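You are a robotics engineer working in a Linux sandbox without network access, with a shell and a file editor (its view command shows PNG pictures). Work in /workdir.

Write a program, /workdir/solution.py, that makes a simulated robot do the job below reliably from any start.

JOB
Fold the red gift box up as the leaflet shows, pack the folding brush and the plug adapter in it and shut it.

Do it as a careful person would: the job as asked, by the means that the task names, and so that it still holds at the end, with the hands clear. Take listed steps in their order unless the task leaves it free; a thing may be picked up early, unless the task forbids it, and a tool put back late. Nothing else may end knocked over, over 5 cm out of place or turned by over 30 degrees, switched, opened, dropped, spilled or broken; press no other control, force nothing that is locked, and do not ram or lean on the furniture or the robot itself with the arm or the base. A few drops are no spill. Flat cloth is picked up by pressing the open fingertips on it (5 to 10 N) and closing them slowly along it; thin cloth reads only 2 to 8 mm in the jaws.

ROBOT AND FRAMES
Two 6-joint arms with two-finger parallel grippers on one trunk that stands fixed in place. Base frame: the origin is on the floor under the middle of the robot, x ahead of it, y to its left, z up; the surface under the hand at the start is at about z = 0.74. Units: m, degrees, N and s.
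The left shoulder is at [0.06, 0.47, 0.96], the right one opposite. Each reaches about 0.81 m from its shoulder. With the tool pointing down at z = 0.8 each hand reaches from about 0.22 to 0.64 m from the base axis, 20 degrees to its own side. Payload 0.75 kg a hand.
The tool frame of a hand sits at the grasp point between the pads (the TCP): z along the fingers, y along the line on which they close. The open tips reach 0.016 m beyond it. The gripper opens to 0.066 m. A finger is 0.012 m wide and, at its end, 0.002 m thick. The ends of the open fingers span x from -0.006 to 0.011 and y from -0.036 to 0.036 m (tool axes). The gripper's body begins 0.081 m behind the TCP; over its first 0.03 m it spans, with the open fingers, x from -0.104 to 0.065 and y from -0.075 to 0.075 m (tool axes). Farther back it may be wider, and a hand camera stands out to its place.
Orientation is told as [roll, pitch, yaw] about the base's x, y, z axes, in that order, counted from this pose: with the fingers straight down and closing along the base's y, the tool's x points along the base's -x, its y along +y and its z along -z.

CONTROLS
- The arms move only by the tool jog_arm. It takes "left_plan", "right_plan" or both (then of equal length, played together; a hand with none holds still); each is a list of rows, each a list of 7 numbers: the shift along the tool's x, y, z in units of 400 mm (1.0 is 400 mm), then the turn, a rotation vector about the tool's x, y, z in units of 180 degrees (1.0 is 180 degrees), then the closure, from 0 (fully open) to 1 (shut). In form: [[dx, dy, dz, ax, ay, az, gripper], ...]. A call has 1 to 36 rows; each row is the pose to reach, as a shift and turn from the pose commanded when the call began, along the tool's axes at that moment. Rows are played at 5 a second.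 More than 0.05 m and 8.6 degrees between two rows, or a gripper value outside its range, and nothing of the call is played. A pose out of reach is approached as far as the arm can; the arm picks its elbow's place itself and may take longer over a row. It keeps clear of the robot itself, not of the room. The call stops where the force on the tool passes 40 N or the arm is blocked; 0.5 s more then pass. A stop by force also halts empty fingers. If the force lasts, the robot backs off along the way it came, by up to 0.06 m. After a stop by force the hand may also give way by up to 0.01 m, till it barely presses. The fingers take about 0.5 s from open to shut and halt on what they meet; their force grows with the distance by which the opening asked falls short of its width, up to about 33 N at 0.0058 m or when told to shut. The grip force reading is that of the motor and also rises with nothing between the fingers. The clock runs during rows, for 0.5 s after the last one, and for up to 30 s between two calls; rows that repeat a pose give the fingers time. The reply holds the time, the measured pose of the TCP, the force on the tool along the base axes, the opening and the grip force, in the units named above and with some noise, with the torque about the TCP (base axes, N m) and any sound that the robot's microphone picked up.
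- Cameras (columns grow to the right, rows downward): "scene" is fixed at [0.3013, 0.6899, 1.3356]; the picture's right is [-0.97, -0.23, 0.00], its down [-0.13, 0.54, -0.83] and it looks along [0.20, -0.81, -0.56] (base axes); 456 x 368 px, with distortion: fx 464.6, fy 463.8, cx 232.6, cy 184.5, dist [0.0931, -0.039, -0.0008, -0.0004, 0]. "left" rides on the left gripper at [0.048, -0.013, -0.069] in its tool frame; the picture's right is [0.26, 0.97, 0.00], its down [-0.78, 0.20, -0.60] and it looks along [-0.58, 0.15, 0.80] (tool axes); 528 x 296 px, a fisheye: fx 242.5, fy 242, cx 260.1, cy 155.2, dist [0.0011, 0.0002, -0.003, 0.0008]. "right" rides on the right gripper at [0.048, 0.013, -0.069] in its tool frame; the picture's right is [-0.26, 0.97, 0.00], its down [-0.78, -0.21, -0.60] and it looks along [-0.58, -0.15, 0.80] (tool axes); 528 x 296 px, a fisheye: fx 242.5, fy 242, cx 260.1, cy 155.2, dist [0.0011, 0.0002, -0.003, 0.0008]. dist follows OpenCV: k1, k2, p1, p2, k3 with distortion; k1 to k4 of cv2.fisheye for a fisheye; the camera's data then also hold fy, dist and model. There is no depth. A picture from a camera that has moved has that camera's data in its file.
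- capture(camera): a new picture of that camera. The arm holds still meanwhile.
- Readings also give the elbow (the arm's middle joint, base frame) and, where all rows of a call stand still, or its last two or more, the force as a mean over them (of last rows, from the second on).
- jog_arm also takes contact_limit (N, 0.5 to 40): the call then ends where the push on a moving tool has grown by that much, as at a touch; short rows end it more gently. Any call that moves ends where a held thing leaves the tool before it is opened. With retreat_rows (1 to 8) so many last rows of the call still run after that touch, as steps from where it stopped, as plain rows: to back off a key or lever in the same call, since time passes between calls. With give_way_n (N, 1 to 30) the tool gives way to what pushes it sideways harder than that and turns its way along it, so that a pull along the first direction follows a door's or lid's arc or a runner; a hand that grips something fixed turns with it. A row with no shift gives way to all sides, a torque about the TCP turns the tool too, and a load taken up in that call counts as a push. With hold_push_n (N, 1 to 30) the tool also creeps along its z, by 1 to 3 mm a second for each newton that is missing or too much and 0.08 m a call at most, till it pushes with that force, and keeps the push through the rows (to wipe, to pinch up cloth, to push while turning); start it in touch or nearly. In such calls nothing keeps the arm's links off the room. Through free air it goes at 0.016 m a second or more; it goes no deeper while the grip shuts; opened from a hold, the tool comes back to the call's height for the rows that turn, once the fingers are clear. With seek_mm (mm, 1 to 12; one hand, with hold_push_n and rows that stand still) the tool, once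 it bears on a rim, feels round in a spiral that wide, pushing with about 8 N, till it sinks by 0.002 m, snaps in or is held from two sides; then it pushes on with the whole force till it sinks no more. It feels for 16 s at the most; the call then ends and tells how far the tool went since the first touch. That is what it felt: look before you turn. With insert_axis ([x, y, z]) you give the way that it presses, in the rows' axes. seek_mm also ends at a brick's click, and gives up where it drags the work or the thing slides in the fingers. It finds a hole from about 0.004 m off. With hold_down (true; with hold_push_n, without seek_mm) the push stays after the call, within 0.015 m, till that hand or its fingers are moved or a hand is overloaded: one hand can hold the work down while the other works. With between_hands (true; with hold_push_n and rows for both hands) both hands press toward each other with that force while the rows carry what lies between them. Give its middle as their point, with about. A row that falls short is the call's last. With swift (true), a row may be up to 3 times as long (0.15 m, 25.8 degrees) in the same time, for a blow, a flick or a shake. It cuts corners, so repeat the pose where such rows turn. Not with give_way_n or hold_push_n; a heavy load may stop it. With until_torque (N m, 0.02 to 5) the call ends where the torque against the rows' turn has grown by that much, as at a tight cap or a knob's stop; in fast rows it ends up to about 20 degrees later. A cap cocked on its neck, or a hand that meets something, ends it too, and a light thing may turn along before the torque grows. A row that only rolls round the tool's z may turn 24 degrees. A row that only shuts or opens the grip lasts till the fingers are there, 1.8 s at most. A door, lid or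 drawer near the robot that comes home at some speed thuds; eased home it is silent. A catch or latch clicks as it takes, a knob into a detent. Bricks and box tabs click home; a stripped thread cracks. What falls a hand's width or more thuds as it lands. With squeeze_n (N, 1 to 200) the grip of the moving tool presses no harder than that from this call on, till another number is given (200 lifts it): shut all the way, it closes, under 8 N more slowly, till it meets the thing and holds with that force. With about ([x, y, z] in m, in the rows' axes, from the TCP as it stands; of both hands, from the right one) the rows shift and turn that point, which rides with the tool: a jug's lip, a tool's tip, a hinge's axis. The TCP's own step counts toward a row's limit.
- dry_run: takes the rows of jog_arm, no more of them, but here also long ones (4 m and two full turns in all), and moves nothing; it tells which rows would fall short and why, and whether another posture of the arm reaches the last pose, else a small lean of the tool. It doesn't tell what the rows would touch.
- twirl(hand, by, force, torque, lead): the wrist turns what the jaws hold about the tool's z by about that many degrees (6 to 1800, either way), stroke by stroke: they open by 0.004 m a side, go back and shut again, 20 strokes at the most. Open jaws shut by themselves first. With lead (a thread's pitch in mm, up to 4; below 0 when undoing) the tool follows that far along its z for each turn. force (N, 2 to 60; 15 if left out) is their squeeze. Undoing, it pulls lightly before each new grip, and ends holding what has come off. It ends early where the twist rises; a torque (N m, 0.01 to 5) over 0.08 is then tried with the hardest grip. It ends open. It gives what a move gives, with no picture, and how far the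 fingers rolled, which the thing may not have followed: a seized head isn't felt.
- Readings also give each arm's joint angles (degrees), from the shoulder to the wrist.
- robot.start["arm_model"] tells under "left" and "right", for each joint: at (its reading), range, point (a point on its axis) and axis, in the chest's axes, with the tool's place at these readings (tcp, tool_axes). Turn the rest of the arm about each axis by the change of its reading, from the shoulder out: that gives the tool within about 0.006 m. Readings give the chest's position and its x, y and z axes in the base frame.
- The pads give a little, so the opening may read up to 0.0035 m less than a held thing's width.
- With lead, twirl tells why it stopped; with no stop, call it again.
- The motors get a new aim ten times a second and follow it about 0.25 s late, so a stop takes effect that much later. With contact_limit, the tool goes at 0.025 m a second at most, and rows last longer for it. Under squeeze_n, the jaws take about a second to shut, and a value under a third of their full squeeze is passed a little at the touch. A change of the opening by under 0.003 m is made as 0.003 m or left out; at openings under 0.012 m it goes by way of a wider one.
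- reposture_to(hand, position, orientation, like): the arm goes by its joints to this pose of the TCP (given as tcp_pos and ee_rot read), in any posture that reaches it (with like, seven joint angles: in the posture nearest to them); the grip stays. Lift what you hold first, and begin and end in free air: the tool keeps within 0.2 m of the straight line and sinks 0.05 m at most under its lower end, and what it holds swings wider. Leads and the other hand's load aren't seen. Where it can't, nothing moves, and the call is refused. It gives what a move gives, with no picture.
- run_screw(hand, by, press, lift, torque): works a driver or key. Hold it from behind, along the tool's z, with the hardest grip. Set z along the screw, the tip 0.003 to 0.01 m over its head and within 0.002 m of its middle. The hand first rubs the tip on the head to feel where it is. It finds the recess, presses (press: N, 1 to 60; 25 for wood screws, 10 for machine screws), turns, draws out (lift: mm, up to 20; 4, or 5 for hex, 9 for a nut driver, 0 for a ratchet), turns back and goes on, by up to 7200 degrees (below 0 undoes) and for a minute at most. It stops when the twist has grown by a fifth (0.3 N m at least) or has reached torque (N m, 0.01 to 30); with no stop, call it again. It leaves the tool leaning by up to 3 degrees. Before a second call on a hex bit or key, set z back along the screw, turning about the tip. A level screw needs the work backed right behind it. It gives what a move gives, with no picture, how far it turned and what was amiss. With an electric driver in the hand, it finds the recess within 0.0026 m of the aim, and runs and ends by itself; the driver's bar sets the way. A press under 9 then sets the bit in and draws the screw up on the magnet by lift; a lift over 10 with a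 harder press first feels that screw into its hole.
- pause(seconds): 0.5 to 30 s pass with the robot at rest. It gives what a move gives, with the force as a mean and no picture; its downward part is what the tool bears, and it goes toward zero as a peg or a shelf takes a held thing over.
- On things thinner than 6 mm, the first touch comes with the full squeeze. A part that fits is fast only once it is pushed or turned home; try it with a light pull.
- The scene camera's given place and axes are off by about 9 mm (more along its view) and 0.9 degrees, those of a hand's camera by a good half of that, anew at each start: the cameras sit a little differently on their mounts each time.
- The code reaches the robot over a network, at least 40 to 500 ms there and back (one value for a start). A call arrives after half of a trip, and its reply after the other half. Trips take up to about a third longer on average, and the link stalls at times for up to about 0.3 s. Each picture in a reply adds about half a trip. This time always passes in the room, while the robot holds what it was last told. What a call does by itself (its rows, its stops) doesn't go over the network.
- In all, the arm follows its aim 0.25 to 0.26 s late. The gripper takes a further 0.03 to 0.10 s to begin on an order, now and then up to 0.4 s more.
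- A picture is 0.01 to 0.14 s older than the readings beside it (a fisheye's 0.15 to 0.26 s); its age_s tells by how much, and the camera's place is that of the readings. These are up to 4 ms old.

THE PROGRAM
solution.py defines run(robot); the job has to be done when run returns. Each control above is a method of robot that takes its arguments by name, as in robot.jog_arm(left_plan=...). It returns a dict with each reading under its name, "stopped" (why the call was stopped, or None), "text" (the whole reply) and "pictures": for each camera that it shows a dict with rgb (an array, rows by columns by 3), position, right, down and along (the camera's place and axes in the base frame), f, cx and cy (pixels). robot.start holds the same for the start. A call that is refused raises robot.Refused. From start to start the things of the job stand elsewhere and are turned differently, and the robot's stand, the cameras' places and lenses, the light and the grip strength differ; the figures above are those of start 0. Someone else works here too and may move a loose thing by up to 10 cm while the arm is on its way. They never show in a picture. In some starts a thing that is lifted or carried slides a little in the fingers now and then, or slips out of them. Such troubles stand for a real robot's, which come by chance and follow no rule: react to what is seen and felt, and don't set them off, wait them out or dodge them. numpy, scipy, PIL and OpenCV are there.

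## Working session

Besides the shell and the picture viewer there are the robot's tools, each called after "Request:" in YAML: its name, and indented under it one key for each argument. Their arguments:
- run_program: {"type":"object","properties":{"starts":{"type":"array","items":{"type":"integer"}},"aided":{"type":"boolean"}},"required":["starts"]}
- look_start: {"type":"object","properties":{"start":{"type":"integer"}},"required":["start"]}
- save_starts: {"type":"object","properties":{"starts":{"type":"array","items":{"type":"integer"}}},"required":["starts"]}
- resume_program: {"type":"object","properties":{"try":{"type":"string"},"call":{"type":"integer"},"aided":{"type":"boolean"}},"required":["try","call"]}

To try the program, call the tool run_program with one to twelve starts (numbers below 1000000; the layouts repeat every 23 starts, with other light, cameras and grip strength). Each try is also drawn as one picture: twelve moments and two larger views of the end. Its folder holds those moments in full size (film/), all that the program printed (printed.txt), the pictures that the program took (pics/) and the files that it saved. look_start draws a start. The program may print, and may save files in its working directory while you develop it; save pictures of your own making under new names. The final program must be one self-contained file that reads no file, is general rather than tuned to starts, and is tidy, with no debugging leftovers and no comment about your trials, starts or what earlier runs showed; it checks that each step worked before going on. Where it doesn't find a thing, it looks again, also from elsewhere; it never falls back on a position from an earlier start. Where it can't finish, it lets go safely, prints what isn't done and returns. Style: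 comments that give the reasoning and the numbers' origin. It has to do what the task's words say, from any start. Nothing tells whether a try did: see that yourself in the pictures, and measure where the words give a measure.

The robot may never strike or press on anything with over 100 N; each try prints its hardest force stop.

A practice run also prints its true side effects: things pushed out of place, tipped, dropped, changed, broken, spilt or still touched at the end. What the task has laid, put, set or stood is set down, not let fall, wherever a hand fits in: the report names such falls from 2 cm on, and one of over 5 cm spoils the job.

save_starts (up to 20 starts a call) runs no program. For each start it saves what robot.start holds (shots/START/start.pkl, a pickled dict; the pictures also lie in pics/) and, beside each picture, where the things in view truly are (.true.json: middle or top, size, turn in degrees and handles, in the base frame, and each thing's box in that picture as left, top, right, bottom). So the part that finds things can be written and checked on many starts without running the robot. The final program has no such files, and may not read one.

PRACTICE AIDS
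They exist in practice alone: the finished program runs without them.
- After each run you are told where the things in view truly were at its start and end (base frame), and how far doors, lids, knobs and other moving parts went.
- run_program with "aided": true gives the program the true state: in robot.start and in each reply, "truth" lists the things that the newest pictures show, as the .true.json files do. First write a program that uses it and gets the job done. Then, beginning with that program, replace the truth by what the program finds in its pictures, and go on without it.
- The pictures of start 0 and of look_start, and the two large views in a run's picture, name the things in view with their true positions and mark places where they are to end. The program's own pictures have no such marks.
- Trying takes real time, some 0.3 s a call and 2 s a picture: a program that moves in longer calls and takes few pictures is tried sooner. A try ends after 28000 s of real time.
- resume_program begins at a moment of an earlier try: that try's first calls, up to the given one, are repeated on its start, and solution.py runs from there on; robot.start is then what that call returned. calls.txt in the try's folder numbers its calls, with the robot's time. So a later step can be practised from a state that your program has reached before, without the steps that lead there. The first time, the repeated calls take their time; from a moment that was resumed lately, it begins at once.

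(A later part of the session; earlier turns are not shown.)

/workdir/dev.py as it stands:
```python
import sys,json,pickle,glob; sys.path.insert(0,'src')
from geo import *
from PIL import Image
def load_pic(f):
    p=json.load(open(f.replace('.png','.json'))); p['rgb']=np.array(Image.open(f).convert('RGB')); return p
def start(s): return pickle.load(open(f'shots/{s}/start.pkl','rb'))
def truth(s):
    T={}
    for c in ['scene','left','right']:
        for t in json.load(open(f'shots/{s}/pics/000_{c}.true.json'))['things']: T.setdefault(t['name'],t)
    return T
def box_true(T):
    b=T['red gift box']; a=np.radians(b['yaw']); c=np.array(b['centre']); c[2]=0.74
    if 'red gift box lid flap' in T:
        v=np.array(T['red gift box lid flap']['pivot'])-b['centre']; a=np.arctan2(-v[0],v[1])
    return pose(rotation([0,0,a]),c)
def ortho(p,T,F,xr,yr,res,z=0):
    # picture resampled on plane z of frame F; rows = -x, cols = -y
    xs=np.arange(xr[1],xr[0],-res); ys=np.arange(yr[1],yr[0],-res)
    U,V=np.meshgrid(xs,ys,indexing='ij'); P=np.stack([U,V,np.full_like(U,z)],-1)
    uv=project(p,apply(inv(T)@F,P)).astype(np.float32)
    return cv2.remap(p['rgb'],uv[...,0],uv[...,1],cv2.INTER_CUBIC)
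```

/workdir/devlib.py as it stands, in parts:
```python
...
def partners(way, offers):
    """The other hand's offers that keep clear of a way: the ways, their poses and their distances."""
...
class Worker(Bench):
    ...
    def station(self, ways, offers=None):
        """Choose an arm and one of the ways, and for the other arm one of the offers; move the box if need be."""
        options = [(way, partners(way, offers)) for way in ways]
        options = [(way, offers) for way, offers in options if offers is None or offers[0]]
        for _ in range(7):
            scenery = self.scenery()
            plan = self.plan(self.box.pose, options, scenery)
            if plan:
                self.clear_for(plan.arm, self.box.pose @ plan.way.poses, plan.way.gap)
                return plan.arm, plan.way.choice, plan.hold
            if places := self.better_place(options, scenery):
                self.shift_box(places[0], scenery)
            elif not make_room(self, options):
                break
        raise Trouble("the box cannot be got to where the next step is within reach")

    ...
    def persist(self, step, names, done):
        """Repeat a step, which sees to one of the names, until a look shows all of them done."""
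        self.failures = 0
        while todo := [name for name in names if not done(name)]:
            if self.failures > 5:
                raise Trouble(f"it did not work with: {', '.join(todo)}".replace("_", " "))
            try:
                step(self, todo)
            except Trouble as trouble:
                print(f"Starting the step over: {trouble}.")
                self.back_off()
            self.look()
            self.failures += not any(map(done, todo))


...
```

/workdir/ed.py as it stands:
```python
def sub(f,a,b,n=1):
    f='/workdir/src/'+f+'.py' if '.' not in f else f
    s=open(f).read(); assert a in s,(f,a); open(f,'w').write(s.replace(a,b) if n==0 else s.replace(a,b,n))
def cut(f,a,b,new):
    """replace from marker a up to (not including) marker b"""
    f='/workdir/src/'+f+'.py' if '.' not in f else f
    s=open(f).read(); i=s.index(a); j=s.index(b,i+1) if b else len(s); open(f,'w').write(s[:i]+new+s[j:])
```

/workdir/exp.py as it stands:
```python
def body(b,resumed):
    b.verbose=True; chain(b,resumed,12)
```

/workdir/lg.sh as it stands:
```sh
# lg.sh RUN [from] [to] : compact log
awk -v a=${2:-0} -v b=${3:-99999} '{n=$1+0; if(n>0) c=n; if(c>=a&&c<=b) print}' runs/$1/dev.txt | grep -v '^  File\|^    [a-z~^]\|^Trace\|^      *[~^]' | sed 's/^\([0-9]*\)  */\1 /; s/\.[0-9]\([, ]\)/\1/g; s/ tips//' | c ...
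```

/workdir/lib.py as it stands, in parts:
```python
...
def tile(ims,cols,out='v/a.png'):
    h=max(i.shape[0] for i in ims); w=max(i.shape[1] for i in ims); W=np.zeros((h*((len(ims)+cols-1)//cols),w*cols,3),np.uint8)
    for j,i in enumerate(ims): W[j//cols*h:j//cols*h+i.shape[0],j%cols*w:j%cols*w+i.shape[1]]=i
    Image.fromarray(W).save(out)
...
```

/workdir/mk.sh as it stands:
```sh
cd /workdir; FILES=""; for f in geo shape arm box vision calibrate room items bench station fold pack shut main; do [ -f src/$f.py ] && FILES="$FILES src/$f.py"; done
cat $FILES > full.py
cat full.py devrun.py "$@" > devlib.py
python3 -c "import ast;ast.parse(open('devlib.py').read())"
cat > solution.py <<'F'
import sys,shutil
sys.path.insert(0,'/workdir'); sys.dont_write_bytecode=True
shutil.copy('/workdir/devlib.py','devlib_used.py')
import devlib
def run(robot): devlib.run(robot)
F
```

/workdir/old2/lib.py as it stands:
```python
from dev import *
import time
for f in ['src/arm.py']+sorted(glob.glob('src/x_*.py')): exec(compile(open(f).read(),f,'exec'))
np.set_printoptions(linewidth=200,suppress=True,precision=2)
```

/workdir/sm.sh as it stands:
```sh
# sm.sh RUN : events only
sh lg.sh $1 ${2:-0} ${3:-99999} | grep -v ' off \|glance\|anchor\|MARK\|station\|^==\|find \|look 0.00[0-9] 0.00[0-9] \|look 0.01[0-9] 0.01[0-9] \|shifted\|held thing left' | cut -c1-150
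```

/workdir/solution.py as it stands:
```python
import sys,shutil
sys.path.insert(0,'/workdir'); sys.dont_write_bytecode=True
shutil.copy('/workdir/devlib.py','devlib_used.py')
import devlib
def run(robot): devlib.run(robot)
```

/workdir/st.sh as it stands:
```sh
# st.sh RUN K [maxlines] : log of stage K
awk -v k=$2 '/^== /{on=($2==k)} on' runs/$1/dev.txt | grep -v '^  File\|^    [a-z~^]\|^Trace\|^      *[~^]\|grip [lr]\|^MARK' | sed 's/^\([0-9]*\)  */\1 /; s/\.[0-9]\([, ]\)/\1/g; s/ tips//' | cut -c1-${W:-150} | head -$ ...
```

```bash
cd /workdir && sh lg.sh 093_start4 510 | cut -c1-140 | head -34; tail -3 runs/093_start4/dev.txt
```

```text
510 glance l 0.040 -0 -0 0 
511 l off 0,-1,1 -9,48,7 -0,49,7 F 2,8,2 gap 9 (406 -110 39.9) front=52 rim=57 inner=47
512 l off 0,0,1 -10,48,7 -1,48,7 F -0,-0,18 gap 9 (406 -108 40.0) front=51 rim=57 inner=47
515 r off 1,1,1 -4,-62,76 -3,-110,30 F 1,-1,1 gap 65 (405 -108 40.0) front=51 rim=57 inner=47
516 r off 1,3,4 -4,-7,70 -3,-62,33 F 6,-11,-2 gap 65 (405 -108 40.1) rim=57 inner=47
517 r off 1,4,4 -4,-11,50 -3,-62,33 F 6,-10,-1 gap 53 (405 -107 40.0) rim=58 inner=47
518 r off 3,3,6 -2,-20,33 -1,-62,29 F -1,-10,9 gap 42 (405 -107 40.0) rim=68 inner=61
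519 r off 3,5,5 -2,-32,18 -2,-62,17 F 1,-9,9 gap 30 (405 -107 40.1) rim=79 inner=73
 520 NOTE stopped in row 4 (right hand): the held thing left the tool; the commanded pose is now the measured one
521 l off -1,-2,6 -4,32,46 4,31,46 F -1,-4,-4 gap 9 (378 -84 41.9) rim=85 inner=72
525 r off 1,-3,4 -3,-34,12 -3,-63,12 F -6,-0,1 gap 29 (409 -112 40.0) rim=86 inner=72
526 r off 2,-3,4 -4,-40,12 -3,-63,12 F -7,1,2 gap 23 (409 -112 40.3) rim=86 inner=77
527 r off 1,-2,4 -4,-42,12 -3,-63,12 F -5,0,1 gap 21 (409 -113 40.3) rim=86 inner=79
528 r off 3,-2,4 -3,-44,12 -3,-63,12 F 1,1,1 gap 18 (411 -112 40.6) rim=80 inner=88
529 r off 3,-1,4 -3,-47,12 -3,-63,12 F -1,1,2 gap 16 (410 -112 40.5) rim=75 inner=96
530 r off 3,-3,4 -4,-54,13 -4,-62,13 F -3,1,0 gap 8 (411 -112 40.6) rim=70 inner=110
530 grip r off 3,-3,4 -4,-54,13 -4,-62,13 F -3,1,0 gap 8 (411 -112 40.6) rim=70 inner=110
531 r off 3,-3,5 -3,-54,12 -3,-63,12 F -1,0,8 gap 8 (411 -112 40.6) rim=70 inner=110
532 r off 3,-4,6 -3,-54,12 -3,-63,12 F -1,1,15 gap 8 (411 -112 40.6) rim=71 inner=109
533 r off 3,-4,6 -3,-54,12 -3,-63,12 F -5,0,21 gap 8 (411 -112 40.6) rim=72 inner=108
534 r off 3,-4,7 -3,-54,12 -3,-63,12 F -1,1,24 gap 8 (411 -112 40.6) rim=75 inner=106
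535 r off 3,-4,8 -3,-54,11 -3,-63,11 F 0,0,27 gap 8 (411 -112 40.6) 
536 r off 4,-4,8 -3,-54,17 -3,-62,17 F 4,0,-4 gap 8 (412 -112 40.6)  UP5,0
537 r off 5,-4,9 -2,-44,18 -2,-70,18 F 5,0,-3 gap 26 (413 -113 40.6) 
538 r off 5,-5,9 -2,-45,93 -2,-71,93 F -1,0,-3 gap 26 (413 -113 40.6) 
544 look 0.003 0.003 0.003 (406 -113 40.8)  | err -7 0 0 
537      r off 5,-4,9 tips -2.8,-44.4,18.3 -2.8,-70.8,18.2 F 5,0,-3 gap 26.4 (413 -113 40.6) 
538      r off 5,-5,9 tips -2.8,-45.3,93.4 -2.7,-71.7,93.4 F -1,0,-3 gap 26.4 (413 -113 40.6) 
544 look 0.003 0.003 0.003 (406 -113 40.8)  | err -7 0 0.2 
```

```bash
cd /workdir && for r in runs/089*; do awk '/^== /{st=$2} /held thing/{printf "%s ", st}' $r/dev.txt; echo; done; cat > e.py <<'E'
from ed import *
sub('station','''        options = [(way, partners(way, offers)) for way in ways]
''','''        if self.failures > 1:     # the way that seems best has not worked, so others get their turn
            ways = [ways[k] for k in np.random.default_rng(self.failures).permutation(len(ways))[::2]]
        options = [(way, partners(way, offers)) for way in ways]
''')
sub('main','''    except Trouble as trouble:''','''    except (Trouble, ValueError, IndexError, np.linalg.LinAlgError) as trouble:''')
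E
python3 e.py; sh mk.sh exp.py
```

```text
(no output)
```

Request:
run_program:
  starts: [13,14,15,16,17,18]
  aided: true

```text
start 13: the program ran to its end; ended at 1466 s after 848 calls; force stops 0; side effects: none; picture: runs/094_start13/film.png
truly, at the start (base frame, m): red gift box middle [0.382, -0.111, 0.741], turned 7.0 degrees; folding brush middle [0.607, -0.176, 0.75], turned -72.0 degrees; red gift box inside top [0.382, -0.109, 0.743], turned 7.0 degrees; plug adapter middle [0.583, -0.069, 0.751], turned 84.0 degrees; red gift box inner wall middle [0.401, -0.268, 0.741], turned to -0.0 degrees (shut 90.0, open 0.0); red gift box wall top middle [0.397, -0.237, 0.741], turned to -0.0 degrees (shut 90.0, open 0.0); lamp lens middle [0.437, 0.635, 0.753], turned -90.0 degrees; small roller middle [0.437, 0.759, 0.771], turned -90.0 degrees; red gift box front wall middle [0.394, -0.205, 0.741], turned to -0.0 degrees (shut 90.0, open 0.0); medium roller middle [0.509, 0.634, 0.771], turned -90.0 degrees; heat dial middle [0.437, 0.696, 0.748], turned -50.0 degrees; small roller middle [0.509, 0.696, 0.771], turned -90.0 degrees; red gift box right front ear middle [0.512, -0.188, 0.741], turned to -0.0 degrees (shut 90.0, open 0.0); medium roller middle [0.509, 0.759, 0.771], turned -90.0 degrees; red gift box left front ear middle [0.274, -0.217, 0.741], turned to -0.0 degrees (shut 90.0, open 0.0); air baffle middle [0.47, 0.535, 0.752], turned -90.0 degrees
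truly, at the end (base frame, m): red gift box right back ear middle [0.347, 0.124, 0.77], turned to 89.5 degrees (shut 90.0, open 0.0); red gift box left lid wing middle [0.386, -0.032, 0.778], turned to 88.2 degrees (shut 90.0, open 0.0); red gift box right lid wing middle [0.409, 0.141, 0.778], turned to 88.1 degrees (shut 90.0, open 0.0); red gift box left back ear middle [0.33, 0.001, 0.77], turned to 89.5 degrees (shut 90.0, open 0.0); red gift box left side middle [0.389, -0.037, 0.77], turned to 89.7 degrees (shut 90.0, open 0.0); red gift box lid middle [0.394, 0.055, 0.799], turned to 92.0 degrees (shut 90.0, open 0.0); red gift box back wall middle [0.334, 0.063, 0.77], turned to 87.7 degrees (shut 90.0, open 0.0); red gift box right side middle [0.413, 0.145, 0.77], turned to 89.4 degrees (shut 90.0, open 0.0); red gift box wall top middle [0.464, 0.046, 0.799], turned to 81.3 degrees (shut 90.0, open 0.0); short finger middle [0.465, 0.195, 0.76], turned -90.0 degrees; long finger middle [0.465, 0.245, 0.766], turned -90.0 degrees; red gift box inner wall middle [0.461, 0.046, 0.771], turned to 97.9 degrees (shut 90.0, open 0.0); red gift box front wall middle [0.468, 0.045, 0.77], turned to 89.6 degrees (shut 90.0, open 0.0); long finger middle [0.515, 0.195, 0.766], turned -90.0 degrees; short finger middle [0.515, 0.245, 0.76], turned -90.0 degrees; long finger middle [0.565, 0.195, 0.766], turned -90.0 degrees
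truly, parts that move: red gift box inner wall turns from 90 (shut) to 0 (open) degrees: -0 at the start, -0 to 109.6 on the way, 97.9 at the end; red gift box wall top turns from 90 (shut) to 0 (open) degrees: -0 at the start, -0.1 to 98.4 on the way, 81.3 at the end; red gift box front wall turns from 90 (shut) to 0 (open) degrees: -0 at the start, -0.1 to 90.7 on the way, 89.6 at the end; red gift box right front ear turns from 90 (shut) to 0 (open) degrees: -0 at the start, -18.9 to 150.2 on the way, 89.6 at the end; red gift box left front ear turns from 90 (shut) to 0 (open) degrees: -0 at the start, -29.1 to 149.3 on the way, 89.6 at the end; red gift box left side turns from 90 (shut) to 0 (open) degrees: -0 at the start, -0 to 148.9 on the way, 89.7 at the end; red gift box left back ear turns from 90 (shut) to 0 (open) degrees: 0 at the start, -29.4 to 148.6 on the way, 89.5 at the end; red gift box back wall turns from 90 (shut) to 0 (open) degrees: -0 at the start, -1.1 to 90.4 on the way, 87.7 at the end

start 14: the program ran to its end; ended at 1476 s after 812 calls; force stops 0; side effects: none; picture: runs/094_start14/film.png
truly, at the start (base frame, m): red gift box middle [0.338, -0.085, 0.741], turned -4.0 degrees; folding brush middle [0.579, -0.013, 0.75], turned -112.0 degrees; red gift box inside top [0.338, -0.083, 0.743], turned -4.0 degrees; plug adapter middle [0.652, -0.219, 0.751], turned 24.0 degrees; lamp lens middle [0.487, 0.685, 0.753], turned -90.0 degrees; heat dial middle [0.487, 0.747, 0.748], turned -50.0 degrees; small roller middle [0.487, 0.809, 0.771], turned -90.0 degrees; medium roller middle [0.559, 0.685, 0.771], turned -90.0 degrees; air baffle middle [0.52, 0.585, 0.752], turned -90.0 degrees; small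 roller middle [0.559, 0.747, 0.771], turned -90.0 degrees; red gift box inner wall middle [0.326, -0.243, 0.741], turned to -0.0 degrees (shut 90.0, open 0.0); red gift box wall top middle [0.328, -0.212, 0.741], turned to -0.0 degrees (shut 90.0, open 0.0); medium roller middle [0.559, 0.809, 0.771], turned -90.0 degrees; red gift box front wall middle [0.331, -0.18, 0.741], turned to -0.0 degrees (shut 90.0, open 0.0); red gift box right front ear middle [0.451, -0.187, 0.741], turned to -0.0 degrees (shut 90.0, open 0.0); large roller middle [0.631, 0.685, 0.771], turned -90.0 degrees
truly, at the end (base frame, m): red gift box right back ear middle [0.328, 0.1, 0.77], turned to 89.5 degrees (shut 90.0, open 0.0); red gift box left lid wing middle [0.365, -0.057, 0.777], turned to 88.2 degrees (shut 90.0, open 0.0); red gift box right lid wing middle [0.39, 0.117, 0.777], turned to 88.1 degrees (shut 90.0, open 0.0); red gift box left back ear middle [0.31, -0.023, 0.77], turned to 89.5 degrees (shut 90.0, open 0.0); red gift box left side middle [0.369, -0.061, 0.77], turned to 89.5 degrees (shut 90.0, open 0.0); red gift box lid middle [0.375, 0.031, 0.798], turned to 92.7 degrees (shut 90.0, open 0.0); red gift box right side middle [0.395, 0.12, 0.77], turned to 89.4 degrees (shut 90.0, open 0.0); red gift box back wall middle [0.315, 0.039, 0.77], turned to 87.8 degrees (shut 90.0, open 0.0); red gift box wall top middle [0.445, 0.021, 0.799], turned to 81.7 degrees (shut 90.0, open 0.0); red gift box inner wall middle [0.441, 0.021, 0.771], turned to 97.5 degrees (shut 90.0, open 0.0); red gift box front wall middle [0.448, 0.02, 0.77], turned to 89.6 degrees (shut 90.0, open 0.0); short finger middle [0.515, 0.245, 0.76], turned -90.0 degrees; long finger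 middle [0.515, 0.295, 0.766], turned -90.0 degrees; long finger middle [0.565, 0.245, 0.766], turned -90.0 degrees; short finger middle [0.565, 0.295, 0.76], turned -90.0 degrees; long finger middle [0.615, 0.245, 0.766], turned -90.0 degrees
truly, parts that move: red gift box inner wall turns from 90 (shut) to 0 (open) degrees: -0 at the start, -0 to 108.9 on the way, 97.5 at the end; red gift box wall top turns from 90 (shut) to 0 (open) degrees: -0 at the start, -0.1 to 98.5 on the way, 81.7 at the end; red gift box front wall turns from 90 (shut) to 0 (open) degrees: -0 at the start, -0.3 to 90.5 on the way, 89.6 at the end; red gift box right front ear turns from 90 (shut) to 0 (open) degrees: -0 at the start, -18.7 to 150.6 on the way, 89.6 at the end; red gift box left side turns from 90 (shut) to 0 (open) degrees: -0 at the start, -0 to 151.1 on the way, 89.5 at the end; red gift box left front ear turns from 90 (shut) to 0 (open) degrees: -0 at the start, -37.4 to 150.2 on the way, 89.6 at the end; red gift box left back ear turns from 90 (shut) to 0 (open) degrees: 0 at the start, -37.7 to 149.2 on the way, 89.5 at the end; red gift box back wall turns from 90 (shut) to 0 (open) degrees: -0 at the start, -1.4 to 90.4 on the way, 87.8 at the end

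start 15: the program ran to its end; ended at 1490 s after 835 calls; force stops 0; side effects: none; picture: runs/094_start15/film.png
truly, at the start (base frame, m): red gift box middle [0.376, -0.085, 0.741], turned 27.0 degrees; folding brush middle [0.601, 0.094, 0.75], turned 125.0 degrees; red gift box inside top [0.375, -0.083, 0.743], turned 27.0 degrees; plug adapter middle [0.628, -0.046, 0.751], turned -91.0 degrees; red gift box right lid wing middle [0.388, 0.132, 0.741], turned to 0.0 degrees (shut 90.0, open 0.0); red gift box right back ear middle [0.442, 0.052, 0.741], turned to 0.0 degrees (shut 90.0, open 0.0); red gift box lid middle [0.293, 0.081, 0.741], turned to -0.0 degrees (shut 90.0, open 0.0); red gift box lid flap middle [0.255, 0.157, 0.741], turned to -0.0 degrees (shut 90.0, open 0.0); red gift box back wall middle [0.334, 0.0, 0.741], turned to -0.0 degrees (shut 90.0, open 0.0); short finger middle [0.515, 0.295, 0.76], turned -90.0 degrees; red gift box right side middle [0.484, -0.031, 0.741], turned to -0.0 degrees (shut 90.0, open 0.0); long finger middle [0.565, 0.295, 0.766], turned -90.0 degrees; long finger middle [0.515, 0.345, 0.766], turned -90.0 degrees; red gift box front wall middle [0.419, -0.17, 0.741], turned to -0.0 degrees (shut 90.0, open 0.0); red gift box left front ear middle [0.31, -0.221, 0.741], turned to -0.0 degrees (shut 90.0, open 0.0); red gift box wall top middle [0.433, -0.198, 0.741], turned to -0.0 degrees (shut 90.0, open 0.0)
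truly, at the end (base frame, m): red gift box right back ear middle [0.331, 0.099, 0.77], turned to 89.5 degrees (shut 90.0, open 0.0); red gift box left lid wing middle [0.369, -0.058, 0.777], turned to 88.2 degrees (shut 90.0, open 0.0); red gift box left back ear middle [0.314, -0.025, 0.77], turned to 89.5 degrees (shut 90.0, open 0.0); red gift box right lid wing middle [0.393, 0.116, 0.777], turned to 88.2 degrees (shut 90.0, open 0.0); red gift box left side middle [0.372, -0.063, 0.77], turned to 89.5 degrees (shut 90.0, open 0.0); red gift box lid middle [0.378, 0.029, 0.798], turned to 92.9 degrees (shut 90.0, open 0.0); red gift box right side middle [0.398, 0.119, 0.77], turned to 89.7 degrees (shut 90.0, open 0.0); red gift box back wall middle [0.318, 0.038, 0.77], turned to 87.8 degrees (shut 90.0, open 0.0); red gift box wall top middle [0.448, 0.019, 0.799], turned to 81.0 degrees (shut 90.0, open 0.0); red gift box inner wall middle [0.444, 0.02, 0.771], turned to 98.2 degrees (shut 90.0, open 0.0); red gift box front wall middle [0.451, 0.019, 0.77], turned to 89.6 degrees (shut 90.0, open 0.0); short finger middle [0.515, 0.295, 0.76], turned -90.0 degrees; long finger middle [0.515, 0.345, 0.766], turned -90.0 degrees; long finger middle [0.565, 0.295, 0.766], turned -90.0 degrees; short finger middle [0.565, 0.345, 0.76], turned -90.0 degrees; long finger middle [0.615, 0.295, 0.766], turned -90.0 degrees
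truly, parts that move: red gift box right lid wing turns from 90 (shut) to 0 (open) degrees: 0 at the start, 0 to 124.7 on the way, 88.2 at the end; red gift box right back ear turns from 90 (shut) to 0 (open) degrees: 0 at the start, -36.2 to 148.3 on the way, 89.5 at the end; red gift box lid turns from 90 (shut) to 0 (open) degrees: -0 at the start, -1.5 to 92.9 on the way, 92.9 at the end; red gift box lid flap turns from 90 (shut) to 0 (open) degrees: -0 at the start, -5.2 to 138.2 on the way, 86.9 at the end; red gift box back wall turns from 90 (shut) to 0 (open) degrees: -0 at the start, -1.2 to 90.4 on the way, 87.8 at the end; red gift box right side turns from 90 (shut) to 0 (open) degrees: -0 at the start, -0.1 to 150.8 on the way, 89.7 at the end; red gift box front wall turns from 90 (shut) to 0 (open) degrees: -0 at the start, -1.2 to 90.5 on the way, 89.6 at the end; red gift box left front ear turns from 90 (shut) to 0 (open) degrees: -0 at the start, -32.3 to 149.5 on the way, 89.6 at the end

start 16: the program ran to its end; ended at 1011 s after 571 calls; force stops 0; side effects: gift box on the floor; picture: runs/094_start16/film.png
truly, at the start (base frame, m): red gift box middle [0.324, -0.165, 0.741], turned -3.0 degrees; folding brush middle [0.603, 0.085, 0.75], turned 20.0 degrees; red gift box inside top [0.324, -0.164, 0.743], turned -3.0 degrees; plug adapter middle [0.551, -0.192, 0.751], turned -168.0 degrees; red gift box wall top middle [0.318, -0.292, 0.741], turned to -0.0 degrees (shut 90.0, open 0.0); red gift box front wall middle [0.319, -0.26, 0.741], turned to -0.0 degrees (shut 90.0, open 0.0); red gift box inner wall middle [0.316, -0.324, 0.741], turned to -0.0 degrees (shut 90.0, open 0.0); red gift box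 right front ear middle [0.439, -0.263, 0.741], turned to -0.0 degrees (shut 90.0, open 0.0); red gift box right side middle [0.444, -0.171, 0.741], turned to -0.0 degrees (shut 90.0, open 0.0); red gift box lid flap middle [0.337, 0.105, 0.741], turned to -0.0 degrees (shut 90.0, open 0.0); red gift box lid middle [0.333, 0.02, 0.741], turned to -0.0 degrees (shut 90.0, open 0.0); red gift box left front ear middle [0.2, -0.252, 0.741], turned to -0.0 degrees (shut 90.0, open 0.0); red gift box right lid wing middle [0.441, 0.018, 0.741], turned to 0.0 degrees (shut 90.0, open 0.0); red gift box left lid wing middle [0.225, 0.028, 0.741], turned to 0.0 degrees (shut 90.0, open 0.0); short finger middle [0.465, 0.195, 0.76], turned -90.0 degrees; red gift box back wall middle [0.328, -0.07, 0.741], turned to -0.0 degrees (shut 90.0, open 0.0)
truly, at the end (base frame, m): folding brush middle [0.603, 0.085, 0.75], turned 20.0 degrees; plug adapter middle [0.551, -0.192, 0.751], turned -168.0 degrees; short finger middle [0.465, 0.195, 0.76], turned -90.0 degrees; long finger middle [0.515, 0.195, 0.766], turned -90.0 degrees; long finger middle [0.465, 0.245, 0.766], turned -90.0 degrees
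truly, parts that move: red gift box wall top turns from 90 (shut) to 0 (open) degrees: -0 at the start, -0.1 to 98.4 on the way, 81 at the end; red gift box front wall turns from 90 (shut) to 0 (open) degrees: -0 at the start, -0 to 90.5 on the way, 89.6 at the end; red gift box inner wall turns from 90 (shut) to 0 (open) degrees: -0 at the start, -0 to 108.2 on the way, 98.1 at the end; red gift box right front ear turns from 90 (shut) to 0 (open) degrees: -0 at the start, -23.9 to 150.8 on the way, 89.6 at the end; red gift box right side turns from 90 (shut) to 0 (open) degrees: -0 at the start, -0 to 146.9 on the way, 89.8 at the end; red gift box lid flap turns from 90 (shut) to 0 (open) degrees: -0 at the start, -0 to 0.6 on the way, 0.5 at the end; red gift box lid turns from 90 (shut) to 0 (open) degrees: -0 at the start, -3.9 to 2.5 on the way, -3.9 at the end; red gift box left front ear turns from 90 (shut) to 0 (open) degrees: -0 at the start, -34.2 to 149.7 on the way, 89.6 at the end

start 17: the program ran to its end; ended at 1546 s after 778 calls; force stops 0; side effects: none; picture: runs/094_start17/film.png
truly, at the start (base frame, m): red gift box middle [0.411, 0.047, 0.741], turned 20.0 degrees; folding brush middle [0.616, 0.161, 0.75], turned 63.0 degrees; red gift box inside top [0.411, 0.048, 0.743], turned 20.0 degrees; plug adapter middle [0.62, -0.147, 0.751], turned -102.0 degrees; red gift box lid middle [0.348, 0.221, 0.741], turned to -0.0 degrees (shut 90.0, open 0.0); red gift box back wall middle [0.379, 0.136, 0.741], turned to -0.0 degrees (shut 90.0, open 0.0); red gift box right lid wing middle [0.449, 0.261, 0.741], turned to 0.0 degrees (shut 90.0, open 0.0); red gift box lid flap middle [0.319, 0.301, 0.741],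 turned to -0.0 degrees (shut 90.0, open 0.0); red gift box left lid wing middle [0.245, 0.187, 0.741], turned to 0.0 degrees (shut 90.0, open 0.0); red gift box right back ear middle [0.492, 0.175, 0.741], turned to 0.0 degrees (shut 90.0, open 0.0); red gift box left back ear middle [0.267, 0.093, 0.741], turned to 0.0 degrees (shut 90.0, open 0.0); short finger middle [0.515, 0.295, 0.76], turned -90.0 degrees; long finger middle [0.515, 0.345, 0.766], turned -90.0 degrees; red gift box right side middle [0.524, 0.088, 0.741], turned to -0.0 degrees (shut 90.0, open 0.0); long finger middle [0.565, 0.295, 0.766], turned -90.0 degrees; red gift box left side middle [0.298, 0.006, 0.741], turned to -0.0 degrees (shut 90.0, open 0.0)
truly, at the end (base frame, m): red gift box left lid wing middle [0.388, -0.016, 0.777], turned to 88.1 degrees (shut 90.0, open 0.0); red gift box left back ear middle [0.333, 0.017, 0.77], turned to 89.5 degrees (shut 90.0, open 0.0); red gift box right lid wing middle [0.412, 0.158, 0.777], turned to 88.1 degrees (shut 90.0, open 0.0); red gift box left side middle [0.391, -0.021, 0.77], turned to 89.3 degrees (shut 90.0, open 0.0); red gift box lid middle [0.397, 0.071, 0.798], turned to 92.7 degrees (shut 90.0, open 0.0); red gift box back wall middle [0.337, 0.08, 0.77], turned to 87.8 degrees (shut 90.0, open 0.0); red gift box right side middle [0.417, 0.161, 0.77], turned to 89.4 degrees (shut 90.0, open 0.0); red gift box wall top middle [0.467, 0.062, 0.799], turned to 81.2 degrees (shut 90.0, open 0.0); red gift box inner wall middle [0.463, 0.062, 0.771], turned to 98.0 degrees (shut 90.0, open 0.0); red gift box front wall middle [0.47, 0.061, 0.77], turned to 89.6 degrees (shut 90.0, open 0.0); short finger middle [0.515,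 0.295, 0.76], turned -90.0 degrees; long finger middle [0.515, 0.345, 0.766], turned -90.0 degrees; long finger middle [0.565, 0.295, 0.766], turned -90.0 degrees; short finger middle [0.565, 0.345, 0.76], turned -90.0 degrees; long finger middle [0.615, 0.295, 0.766], turned -90.0 degrees; short finger middle [0.615, 0.345, 0.76], turned -90.0 degrees
truly, parts that move: red gift box lid turns from 90 (shut) to 0 (open) degrees: -0 at the start, -1.7 to 92.7 on the way, 92.7 at the end; red gift box back wall turns from 90 (shut) to 0 (open) degrees: -0 at the start, -1.2 to 90.4 on the way, 87.8 at the end; red gift box right lid wing turns from 90 (shut) to 0 (open) degrees: 0 at the start, 0 to 125.2 on the way, 88.1 at the end; red gift box lid flap turns from 90 (shut) to 0 (open) degrees: -0 at the start, -4.9 to 111.8 on the way, 87.1 at the end; red gift box left lid wing turns from 90 (shut) to 0 (open) degrees: 0 at the start, 0 to 122.1 on the way, 88.1 at the end; red gift box right back ear turns from 90 (shut) to 0 (open) degrees: 0 at the start, -48.9 to 149.8 on the way, 89.5 at the end; red gift box left back ear turns from 90 (shut) to 0 (open) degrees: 0 at the start, -27.7 to 148.3 on the way, 89.5 at the end; red gift box right side turns from 90 (shut) to 0 (open) degrees: -0 at the start, -0 to 154.5 on the way, 89.4 at the end

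start 18: the program ran to its end; ended at 1781 s after 835 calls; force stops 0; side effects: none; picture: runs/094_start18/film.png
truly, at the start (base frame, m): red gift box middle [0.351, -0.144, 0.741], turned 21.0 degrees; folding brush middle [0.553, 0.026, 0.75], turned 32.0 degrees; red gift box inside top [0.35, -0.142, 0.743], turned 21.0 degrees; plug adapter middle [0.57, -0.083, 0.751], turned -131.0 degrees; red gift box right lid wing middle [0.383, 0.071, 0.741], turned to 0.0 degrees (shut 90.0, open 0.0); red gift box lid middle [0.284, 0.029, 0.741], turned to -0.0 degrees (shut 90.0, open 0.0); red gift box lid flap middle [0.253, 0.109, 0.741], turned to -0.0 degrees (shut 90.0, open 0.0); short finger middle [0.465, 0.145, 0.76], turned -90.0 degrees; red gift box right back ear middle [0.429, -0.014, 0.741], turned to 0.0 degrees (shut 90.0, open 0.0); long finger middle [0.465, 0.195, 0.766], turned -90.0 degrees; red gift box back wall middle [0.316, -0.055, 0.741], turned to -0.0 degrees (shut 90.0, open 0.0); long finger middle [0.515, 0.145, 0.766], turned -90.0 degrees; red gift box inner wall middle [0.408, -0.291, 0.741], turned to -0.0 degrees (shut 90.0, open 0.0); red gift box wall top middle [0.397, -0.262, 0.741], turned to -0.0 degrees (shut 90.0, open 0.0); short finger middle [0.515, 0.195, 0.76], turned -90.0 degrees; red gift box left lid wing middle [0.182, -0.007, 0.741], turned to 0.0 degrees (shut 90.0, open 0.0)
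truly, at the end (base frame, m): red gift box right back ear middle [0.329, 0.085, 0.77], turned to 89.5 degrees (shut 90.0, open 0.0); red gift box left lid wing middle [0.365, -0.072, 0.776], turned to 88.2 degrees (shut 90.0, open 0.0); red gift box right lid wing middle [0.391, 0.102, 0.776], turned to 88.2 degrees (shut 90.0, open 0.0); red gift box left back ear middle [0.311, -0.038, 0.77], turned to 89.5 degrees (shut 90.0, open 0.0); red gift box left side middle [0.369, -0.076, 0.77], turned to 89.5 degrees (shut 90.0, open 0.0); red gift box lid middle [0.376, 0.015, 0.797], turned to 93.5 degrees (shut 90.0, open 0.0); red gift box right side middle [0.396, 0.105, 0.77], turned to 89.5 degrees (shut 90.0, open 0.0); red gift box back wall middle [0.316, 0.024, 0.77], turned to 87.8 degrees (shut 90.0, open 0.0); red gift box wall top middle [0.446, 0.005, 0.799], turned to 81.7 degrees (shut 90.0, open 0.0); short finger middle [0.465, 0.145, 0.76], turned -90.0 degrees; long finger middle [0.465, 0.195, 0.766], turned -90.0 degrees; red gift box inner wall middle [0.442, 0.006, 0.771], turned to 97.6 degrees (shut 90.0, open 0.0); red gift box front wall middle [0.449, 0.004, 0.77], turned to 89.6 degrees (shut 90.0, open 0.0); long finger middle [0.515, 0.145, 0.766], turned -90.0 degrees; short finger middle [0.515, 0.195, 0.76], turned -90.0 degrees; long finger middle [0.565, 0.145, 0.766], turned -90.0 degrees
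truly, parts that move: red gift box right lid wing turns from 90 (shut) to 0 (open) degrees: 0 at the start, 0 to 139.3 on the way, 88.2 at the end; red gift box lid turns from 90 (shut) to 0 (open) degrees: -0 at the start, -1.2 to 93.5 on the way, 93.5 at the end; red gift box lid flap turns from 90 (shut) to 0 (open) degrees: -0 at the start, -4.8 to 130.2 on the way, 86.3 at the end; red gift box right back ear turns from 90 (shut) to 0 (open) degrees: 0 at the start, -17.6 to 149.5 on the way, 89.5 at the end; red gift box back wall turns from 90 (shut) to 0 (open) degrees: -0 at the start, -1.1 to 90.4 on the way, 87.8 at the end; red gift box inner wall turns from 90 (shut) to 0 (open) degrees: -0 at the start, -0 to 109.6 on the way, 97.6 at the end; red gift box wall top turns from 90 (shut) to 0 (open) degrees: -0 at the start, -0 to 98.4 on the way, 81.7 at the end; red gift box left lid wing turns from 90 (shut) to 0 (open) degrees: 0 at the start, 0 to 133.5 on the way, 88.2 at the end
```

```bash
cd /workdir && for s in 13 14 15 16 17 18; do echo "--- $s"; sh sm.sh 094_start$s | grep -v 'click, click\|edge -'; tail -2 runs/094_start$s/dev.txt | cut -c1-160; done
```

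```text
--- 13
848 look 0.002 0.002 0.002 (401 50 82.0) back=89 lid=90 flap=90 RW=90 LW=90 | err -1 -4 -0.6 LBE-4
MARK s12 848 pics 148 wall 721 cpu 51 sim 1466
--- 14
812 look 0.001 0.001 0.001 (386 33 81.9) back=87 lid=93 flap=90 RW=90 LW=90 | err 5 4 0.1 
MARK s12 812 pics 145 wall 733 cpu 48 sim 1476
--- 15
Starting the step over: the plug adapter was missed.
Starting the step over: the plug adapter is not where it was.
835 look 0.001 0.001 0.001 (392 29 82.6) back=87 lid=95 flap=90 RW=90 LW=90 | err 7 1 0.5 RFE-4
MARK s12 835 pics 153 wall 739 cpu 50 sim 1489
--- 16
 536 NOTE heard: thud
553 look 0.944 0.944 1.000 0.944 0.944 1.000 0.944 0.952 0.952 1.000 0.952 0.952 1.000 0.952 0.933 0.933 0.875 0.875 0.875 0.875 0.875 (310 -248 -30.4
Starting the step over: the box does not look as it should.
571 look 0.945 0.945 1.000 0.945 0.945 1.000 0.945 0.952 0.952 1.000 0.952 0.952 1.000 0.952 0.933 0.933 0.880 0.880 0.880 0.880 0.880 (310 -248 -30.4
devlib.Trouble: the box does not look as it should
    raise Trouble("the box does not look as it should")
devlib.Trouble: the box does not look as it should
--- 17
Starting the step over: the plug adapter is not where it was.
778 look 0.001 0.001 0.001 (409 70 81.8) back=87 lid=93 flap=90 RW=90 LW=90 | err 5 -0 -0.3 RFE-4
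MARK s12 778 pics 137 wall 727 cpu 48 sim 1545
--- 18
835 look 0.006 0.006 0.006 (381 13 81.5) back=87 lid=94 flap=90 RW=90 LW=90 | err -1 -1 0.1 RFE-4
MARK s12 835 pics 146 wall 798 cpu 53 sim 1779
```

```bash
cd /workdir && W=140 sh st.sh 094_start16 6 48 | cut -c1-130; head -3 runs/094_start16/dev.txt; grep -B12 -A3 'was missed' runs/094_start15/dev.txt | cut -c1-140
```

```text
== 6 raise the lid's wings
451 station L 
454 glance l 0.000 -0 -0 0 
455 l off 0,-0,1 140,201,2 75,201,4 F 1,-1,2 gap 65 (344 -110 1.1) 
456 l off -0,1,-2 140,202,-0 74,202,1 F 6,-5,24 gap 65 (344 -110 1.1) 
457 l off -4,1,-2 132,201,-0 74,201,1 F 10,-5,13 gap 58 (340 -109 1.1) 
458 l off -4,1,-2 132,201,-0 74,201,1 F 10,-5,12 gap 57 (340 -109 1.1) 
458 anchor -4 1  err -5 0 -0 
459 l off -7,2,-2 127,202,20 74,202,2 F 8,-5,15 gap 56 (334 -109 1.4) RW=26
460 l off -5,0,-3 112,201,39 77,200,2 F 0,5,23 gap 50 (333 -109 1.2) RW=55
461 l off -3,0,-2 113,201,44 77,201,4 F 1,-3,-4 gap 54 (331 -107 0.2) RW=28
462 l off -1,0,-1 121,201,54 77,201,5 F -1,1,-4 gap 65 (334 -107 0.4) RW=28
463 l off 0,0,0 144,201,20 79,200,9 F -6,6,2 gap 65 (331 -106 0.1) RW=28
464 l off 0,0,0 145,201,68 79,200,68 F -7,7,1 gap 65 (331 -106 -0.0) RW=28
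468 look 0.001 0.001 0.001 (327 -106 -0.2) RW=24 | err -5 0 -0 
471 glance l 0.000 -0 -1 0 
472 l off 1,0,0 137,201,1 74,201,3 F 1,-0,2 gap 63 (331 -106 0.1) RW=28
473 l off 0,1,-1 136,201,-0 74,201,1 F 0,1,21 gap 62 (331 -106 0.1) RW=28
474 l off -6,1,-1 123,201,0 76,201,1 F 7,-3,13 gap 47 (327 -106 0.2) RW=30
475 l off -7,1,-2 122,201,-0 76,201,1 F 2,2,13 gap 46 (325 -106 0.1) RW=30
475 anchor -3 1  err -3 -0 -0 RW-5
476 l off -8,1,-2 115,201,14 79,201,2 F 7,-2,15 gap 37 (321 -106 1.0) RW=61
477 l off -12,-0,-12 93,200,13 82,200,2 F -0,3,18 gap 15 (321 -106 1.2) RW=113
478 l off -7,0,-3 95,200,26 82,200,11 F -0,-1,-3 gap 19 (325 -106 1.1) RW=106 UP4,3
479 l off -1,-1,-0 126,199,54 82,200,5 F -1,1,-4 gap 65 (322 -107 1.2) lid=-2 RW=63
480 l off 0,-0,0 149,198,20 84,200,9 F -5,6,1 gap 65 (321 -106 0.9) RW=63
481 l off -0,-1,0 149,198,68 83,199,68 F -6,6,1 gap 65 (321 -106 0.9) RW=63
485 look 0.002 0.002 0.002 (317 -105 0.6) RW=64 | err -4 0 -0 
488 glance l 0.000 -1 -0 -0 
489 l off 1,1,-1 118,202,1 78,202,2 F 0,0,1 gap 40 (321 -106 0.9) RW=63
490 l off 0,1,-1 118,202,0 77,202,1 F 1,1,17 gap 40 (321 -106 0.9) RW=62
491 l off -1,1,-1 102,202,1 77,202,1 F 5,-6,8 gap 24 (321 -105 0.9) RW=64
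492 l off -1,1,-1 96,201,1 78,202,1 F 5,-4,9 gap 18 (321 -105 0.9) RW=71
493 l off -0,1,-1 92,202,1 77,202,1 F 6,-5,8 gap 15 (321 -105 1.0) RW=75
494 l off -1,1,-1 86,202,1 78,202,1 F 4,-3,7 gap 8 (321 -105 1.0) RW=83
495 l off -2,2,-1 84,201,2 82,201,2 F 1,-0,0 gap 2 (320 -105 1.6) RW=89
495 anchor -1 2  err -7 1 -1 RW-25
497 l off -1,-1,-1 84,201,8 82,201,6 F 1,-3,5 gap 2 (319 -105 1.4) RW=126
498 l off 0,0,-0 85,201,4 82,201,4 F -5,5,2 gap 2 (317 -103 1.0) RW=89
499 l off 0,0,0 126,201,5 77,201,5 F -6,5,1 gap 49 (317 -104 1.0) RW=74
500 l off 0,-1,-1 127,200,67 77,200,67 F -0,0,-3 gap 49 (317 -104 1.0) RW=74
506 look 0.002 0.002 0.002 (313 -103 0.6) RW=75 | err -5 -0 -0 
509 glance r 0.000 -0 -0 0 
510 r off 0,1,1 76,-0,15 96,-0,15 F 1,1,1 gap 19 (317 -104 0.9) RW=74
511 r off -1,-0,-0 86,-0,14 88,-0,14 F -2,-2,2 gap 2 (315 -104 0.7) RW=74
512 r off 1,1,1 87,-3,15 89,-3,15 F 4,3,-3 gap 2 (315 -248 -29.9) RW=74
513 r off 1,1,1 79,-2,16 98,-2,16 F -3,-4,2 gap 19 (315 -248 -29.9) RW=74
514 r off 0,1,0 79,-2,73 98,-2,73 F -1,-0,-4 gap 19 (315 -248 -29.9) RW=74
   find fold 0.75 [595.4  82.7]
   find plug 0.49 [ 542.1 -184.7]
(319 -165 -2.9)  | err -5 -0 0.1  edge -0.352
667      l off -0,-1,-1 tips 193.2,228.1,192.2 175.6,193.8,192.2 F 1,0,-4 gap 38.6 (363 -43 -9.9) back~42 flap=40 RW=71 LW~72
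668      l off -1,-1,-0 tips 6.8,50.6,88.1 6.8,12.0,88.1 F 7,-8,-3 gap 38.6 (363 -43 -9.8) back=42 flap~40 RW~71 LW=72
670      l off -1,-0,-0 tips 7.0,59.2,8.2 6.9,20.6,8.2 F 1,-1,2 gap 38.6 (363 -43 -9.8) back=42 flap~40 RW~71 LW=72
671      l off -1,1,-1 tips 6.4,64.6,7.5 6.7,18.0,7.3 F -1,2,2 gap 46.6 (363 -43 -9.8) back=42 flap~40 RW~71 LW=72
672      l off 1,-1,-1 tips 8.6,62.4,87.5 8.8,15.8,87.6 F -0,-1,-3 gap 46.6 (363 -43 -9.8) back=42 flap~40 RW=71 LW~72
   find fold 0.51 [380.8  -5.2]
681 look 0.001 0.001 (371 -41 -9.2) back=41 lid=4 flap=40 RW=71 LW=75 | err 8 2 0.6 RFE-4
   find plug 0.53 [623. -46.]
   find plug 0.30 [609.8 -66.2]
688      r off -1,-0,-0 tips 252.6,73.2,13.2 268.5,9.4,8.5 F -6,-9,3 gap 65.9 (363 -43 -9.7) back=42 flap=40 RW=71 LW=72
689      r off 0,2,1 tips 261.4,43.4,12.2 261.4,43.4,12.2 F -3,-5,2 gap 0.0 (363 -43 -9.7) back=42 flap=40 RW=71 LW=72
689   grip r off 0,2,1 tips 261.4,43.4,12.2 261.4,43.4,12.2 F -3,-5,2 gap 0.0 (363 -43 -9.7) back=42 flap=40 RW=71 LW=72
Starting the step over: the plug adapter was missed.
690      r off -0,1,1 tips 259.3,50.7,12.5 263.1,35.3,11.2 F -2,-3,0 gap 16.0 (363 -43 -9.7) back=42 flap=40 RW=71 LW=72
691      r off -0,2,-0 tips 232.4,42.7,39.5 236.3,27.2,38.3 F 8,9,-4 gap 16.0 (363 -43 -9.7) back=42 flap=40 RW=71 LW=72
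696 look 0.001 0.001 (371 -42 -9.2) back=40 lid=4 flap=40 RW=70 LW=73 | err 8 0 0.6 RFE-4 lid+4
```

```bash
cd /workdir && sh lg.sh 094_start16 514 540 | cut -c1-150 | head -30; python3 - <<'E'
import pickle
L=pickle.load(open(f'/workdir/runs/094_start15/log.pkl','rb'))
for i,e in enumerate(L):
    if 675<=e['call']<=720:
        t=[t for t in e['truth'] if t['name']=='plug adapter']
        if t: print(i,e['call'],e['pic']['arm'],t[0]['centre'],t[0]['yaw'])
E
sed -n '/was missed/,/MARK s9/p' runs/094_start15/dev.txt | grep 'find\|Start\|station'
```

```text
514 r off 0,1,0 79,-2,73 98,-2,73 F -1,-0,-4 gap 19 (315 -248 -29.9) RW=74
520 look 0.000 0.000 (310 -248 -30.2) RW=74 | err -5 0 -0 
520 shifted (310 -248 -30.2) RW=74 | err -5 0 -0 
522 station R 
525 glance r 0.000 0 0 -0 
526 r off -0,1,1 -147,202,2 -81,202,4 F -1,-5,2 gap 65 (315 -248 -29.9) RW=74
527 r off -1,0,-2 -147,201,-0 -81,200,1 F -1,2,20 gap 65 (315 -248 -29.9) RW=74
528 r off 1,0,-1 -137,201,0 -81,200,1 F -6,-0,19 gap 56 (315 -248 -29.9) RW=74
529 r off 1,0,-1 -137,201,0 -81,200,1 F -6,-3,18 gap 56 (315 -248 -29.9) RW=74
529 grip r off 1,0,-1 -137,201,0 -81,200,1 F -6,-3,18 gap 56 (315 -248 -29.9) RW=74
529 anchor 0 0  err -5 0 -0 
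530 r off 4,-1,-2 -133,201,19 -81,200,1 F -6,-7,24 gap 55 (318 -251 -29.9) RW=74 LW=25
531 r off 5,-1,-2 -116,201,39 -81,200,2 F -6,-8,23 gap 51 (318 -251 -30.0) RW=74 LW=56
532 r off 4,0,1 -117,201,46 -81,201,6 F 1,5,-4 gap 54 (316 -249 -30.4) RW=73 LW=29 UP3,2
533 r off 2,0,-0 -124,201,54 -80,201,5 F 3,9,-4 gap 65 (314 -249 -30.3) RW=73 LW=29 UP5,3
534 r off -1,1,1 -130,200,21 -65,201,10 F 1,8,-3 gap 65 (300 -239 -30.3) RW=73 LW=31 UP51,35
535 r off 0,1,-1 -107,206,67 -41,203,67 F 1,0,-3 gap 65 (287 -233 -27.7) back=-2 lid=-4 RW=73 LW=30 UP125,58
 536 NOTE heard: thud
123 675 right [0.628, -0.046, 0.751] -91.0
124 680 left [0.628, -0.046, 0.751] -91.0
125 681 right [0.628, -0.046, 0.751] -91.0
126 684 right [0.628, -0.046, 0.751] -91.0
127 687 right [0.697, -0.101, 0.751] -95.0
128 695 left [0.697, -0.101, 0.751] -95.0
129 696 right [0.697, -0.101, 0.751] -95.0
130 699 right [0.697, -0.101, 0.751] -95.0
131 702 right [0.697, -0.101, 0.751] -95.0
132 707 left [0.697, -0.101, 0.751] -95.0
133 708 right [0.697, -0.101, 0.751] -95.0
134 711 right [0.697, -0.101, 0.751] -95.0
135 714 right [0.697, -0.101, 0.751] -95.0
Starting the step over: the plug adapter was missed.
   find plug 0.42 [694.3 -93.2]
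   find plug 0.45 [704.2 -98.1]
Starting the step over: the plug adapter is not where it was.
   find plug 0.57 [694.7 -98.8]
   find plug 0.31 [ 702.  -115.6]
   find plug 0.58 [ 601.4 -128.2]
723 station R 
   find plug 0.62 [ 601.4 -128.2]
   find plug 0.64 [405.1 -66.4]
```

```bash
cd /workdir && cat > solution.py <<'E'
def run(robot):
    for c in ('scene','left','right'): robot.capture(camera=c)
E
```

```text
(no output)
```

Request:
resume_program:
  try: "094_start16"
  call: 533

```text
start 16: the program ran to its end; ended at 959 s after 3 calls; force stops 0; side effects: gift box lid is still touched; picture: runs/095_start16/film.png
truly, at the start (base frame, m): red gift box middle [0.324, -0.165, 0.741], turned -3.0 degrees; folding brush middle [0.603, 0.085, 0.75], turned 20.0 degrees; red gift box inside top [0.324, -0.164, 0.743], turned -3.0 degrees; plug adapter middle [0.551, -0.192, 0.751], turned -168.0 degrees; red gift box wall top middle [0.318, -0.292, 0.741], turned to -0.0 degrees (shut 90.0, open 0.0); red gift box front wall middle [0.319, -0.26, 0.741], turned to -0.0 degrees (shut 90.0, open 0.0); red gift box inner wall middle [0.316, -0.324, 0.741], turned to -0.0 degrees (shut 90.0, open 0.0); red gift box right front ear middle [0.439, -0.263, 0.741], turned to -0.0 degrees (shut 90.0, open 0.0); red gift box right side middle [0.444, -0.171, 0.741], turned to -0.0 degrees (shut 90.0, open 0.0); red gift box lid flap middle [0.337, 0.105, 0.741], turned to -0.0 degrees (shut 90.0, open 0.0); red gift box lid middle [0.333, 0.02, 0.741], turned to -0.0 degrees (shut 90.0, open 0.0); red gift box left front ear middle [0.2, -0.252, 0.741], turned to -0.0 degrees (shut 90.0, open 0.0); red gift box right lid wing middle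 [0.441, 0.018, 0.741], turned to 0.0 degrees (shut 90.0, open 0.0); red gift box left lid wing middle [0.225, 0.028, 0.741], turned to 0.0 degrees (shut 90.0, open 0.0); short finger middle [0.465, 0.195, 0.76], turned -90.0 degrees; red gift box back wall middle [0.328, -0.07, 0.741], turned to -0.0 degrees (shut 90.0, open 0.0)
truly, at the end (base frame, m): red gift box middle [0.315, -0.249, 0.748], turned -30.0 degrees; folding brush middle [0.603, 0.085, 0.75], turned 20.0 degrees; red gift box inside top [0.315, -0.247, 0.75], turned -30.0 degrees; plug adapter middle [0.551, -0.192, 0.751], turned -168.0 degrees; red gift box left lid wing middle [0.318, -0.033, 0.753], turned to 28.9 degrees (shut 90.0, open 0.0); red gift box lid middle [0.408, -0.089, 0.75], turned to -1.0 degrees (shut 90.0, open 0.0); red gift box lid flap middle [0.451, -0.015, 0.75], turned to 0.5 degrees (shut 90.0, open 0.0); red gift box left back ear middle [0.292, -0.16, 0.774], turned to 85.8 degrees (shut 90.0, open 0.0); red gift box back wall middle [0.363, -0.166, 0.749], turned to 0.1 degrees (shut 90.0, open 0.0); red gift box right lid wing middle [0.489, -0.132, 0.775], turned to 73.4 degrees (shut 90.0, open 0.0); red gift box right back ear middle [0.4, -0.223, 0.781], turned to 85.9 degrees (shut 90.0, open 0.0); red gift box left side middle [0.234, -0.202, 0.771], turned to 89.8 degrees (shut 90.0, open 0.0); short finger middle [0.465, 0.195, 0.76], turned -90.0 degrees; red gift box right side middle [0.392, -0.294, 0.782], turned to 89.8 degrees (shut 90.0, open 0.0); long finger middle [0.515, 0.195, 0.766], turned -90.0 degrees; red gift box inner wall middle [0.283, -0.3, 0.777], turned to 98.1 degrees (shut 90.0, open 0.0)
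truly, parts that move: red gift box wall top turns from 90 (shut) to 0 (open) degrees: -0 at the start, -0.1 to 98.4 on the way, 81 at the end; red gift box front wall turns from 90 (shut) to 0 (open) degrees: -0 at the start, -0 to 90.5 on the way, 89.6 at the end; red gift box inner wall turns from 90 (shut) to 0 (open) degrees: -0 at the start, -0 to 108.2 on the way, 98.1 at the end; red gift box right front ear turns from 90 (shut) to 0 (open) degrees: -0 at the start, -23.9 to 150.8 on the way, 89.6 at the end; red gift box right side turns from 90 (shut) to 0 (open) degrees: -0 at the start, -0 to 146.9 on the way, 89.8 at the end; red gift box lid flap turns from 90 (shut) to 0 (open) degrees: -0 at the start, -0 to 0.6 on the way, 0.5 at the end; red gift box lid turns from 90 (shut) to 0 (open) degrees: -0 at the start, -1.6 to 2.5 on the way, -1 at the end; red gift box left front ear turns from 90 (shut) to 0 (open) degrees: -0 at the start, -34.2 to 149.7 on the way, 89.6 at the end
```

```bash
cd /workdir && ls runs/095_start16/pics | tail; python3 - <<'E'
from lib import *
fs=sorted(glob.glob('runs/095_start16/pics/*.png'))[-3:]
tile([cv2.resize(np.array(Image.open(f).convert('RGB')),None,fx=1.5,fy=1.5) for f in fs],2)
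E
```

```text
586_scene.json
586_scene.png
587_left.json
587_left.png
588_right.json
588_right.png
```

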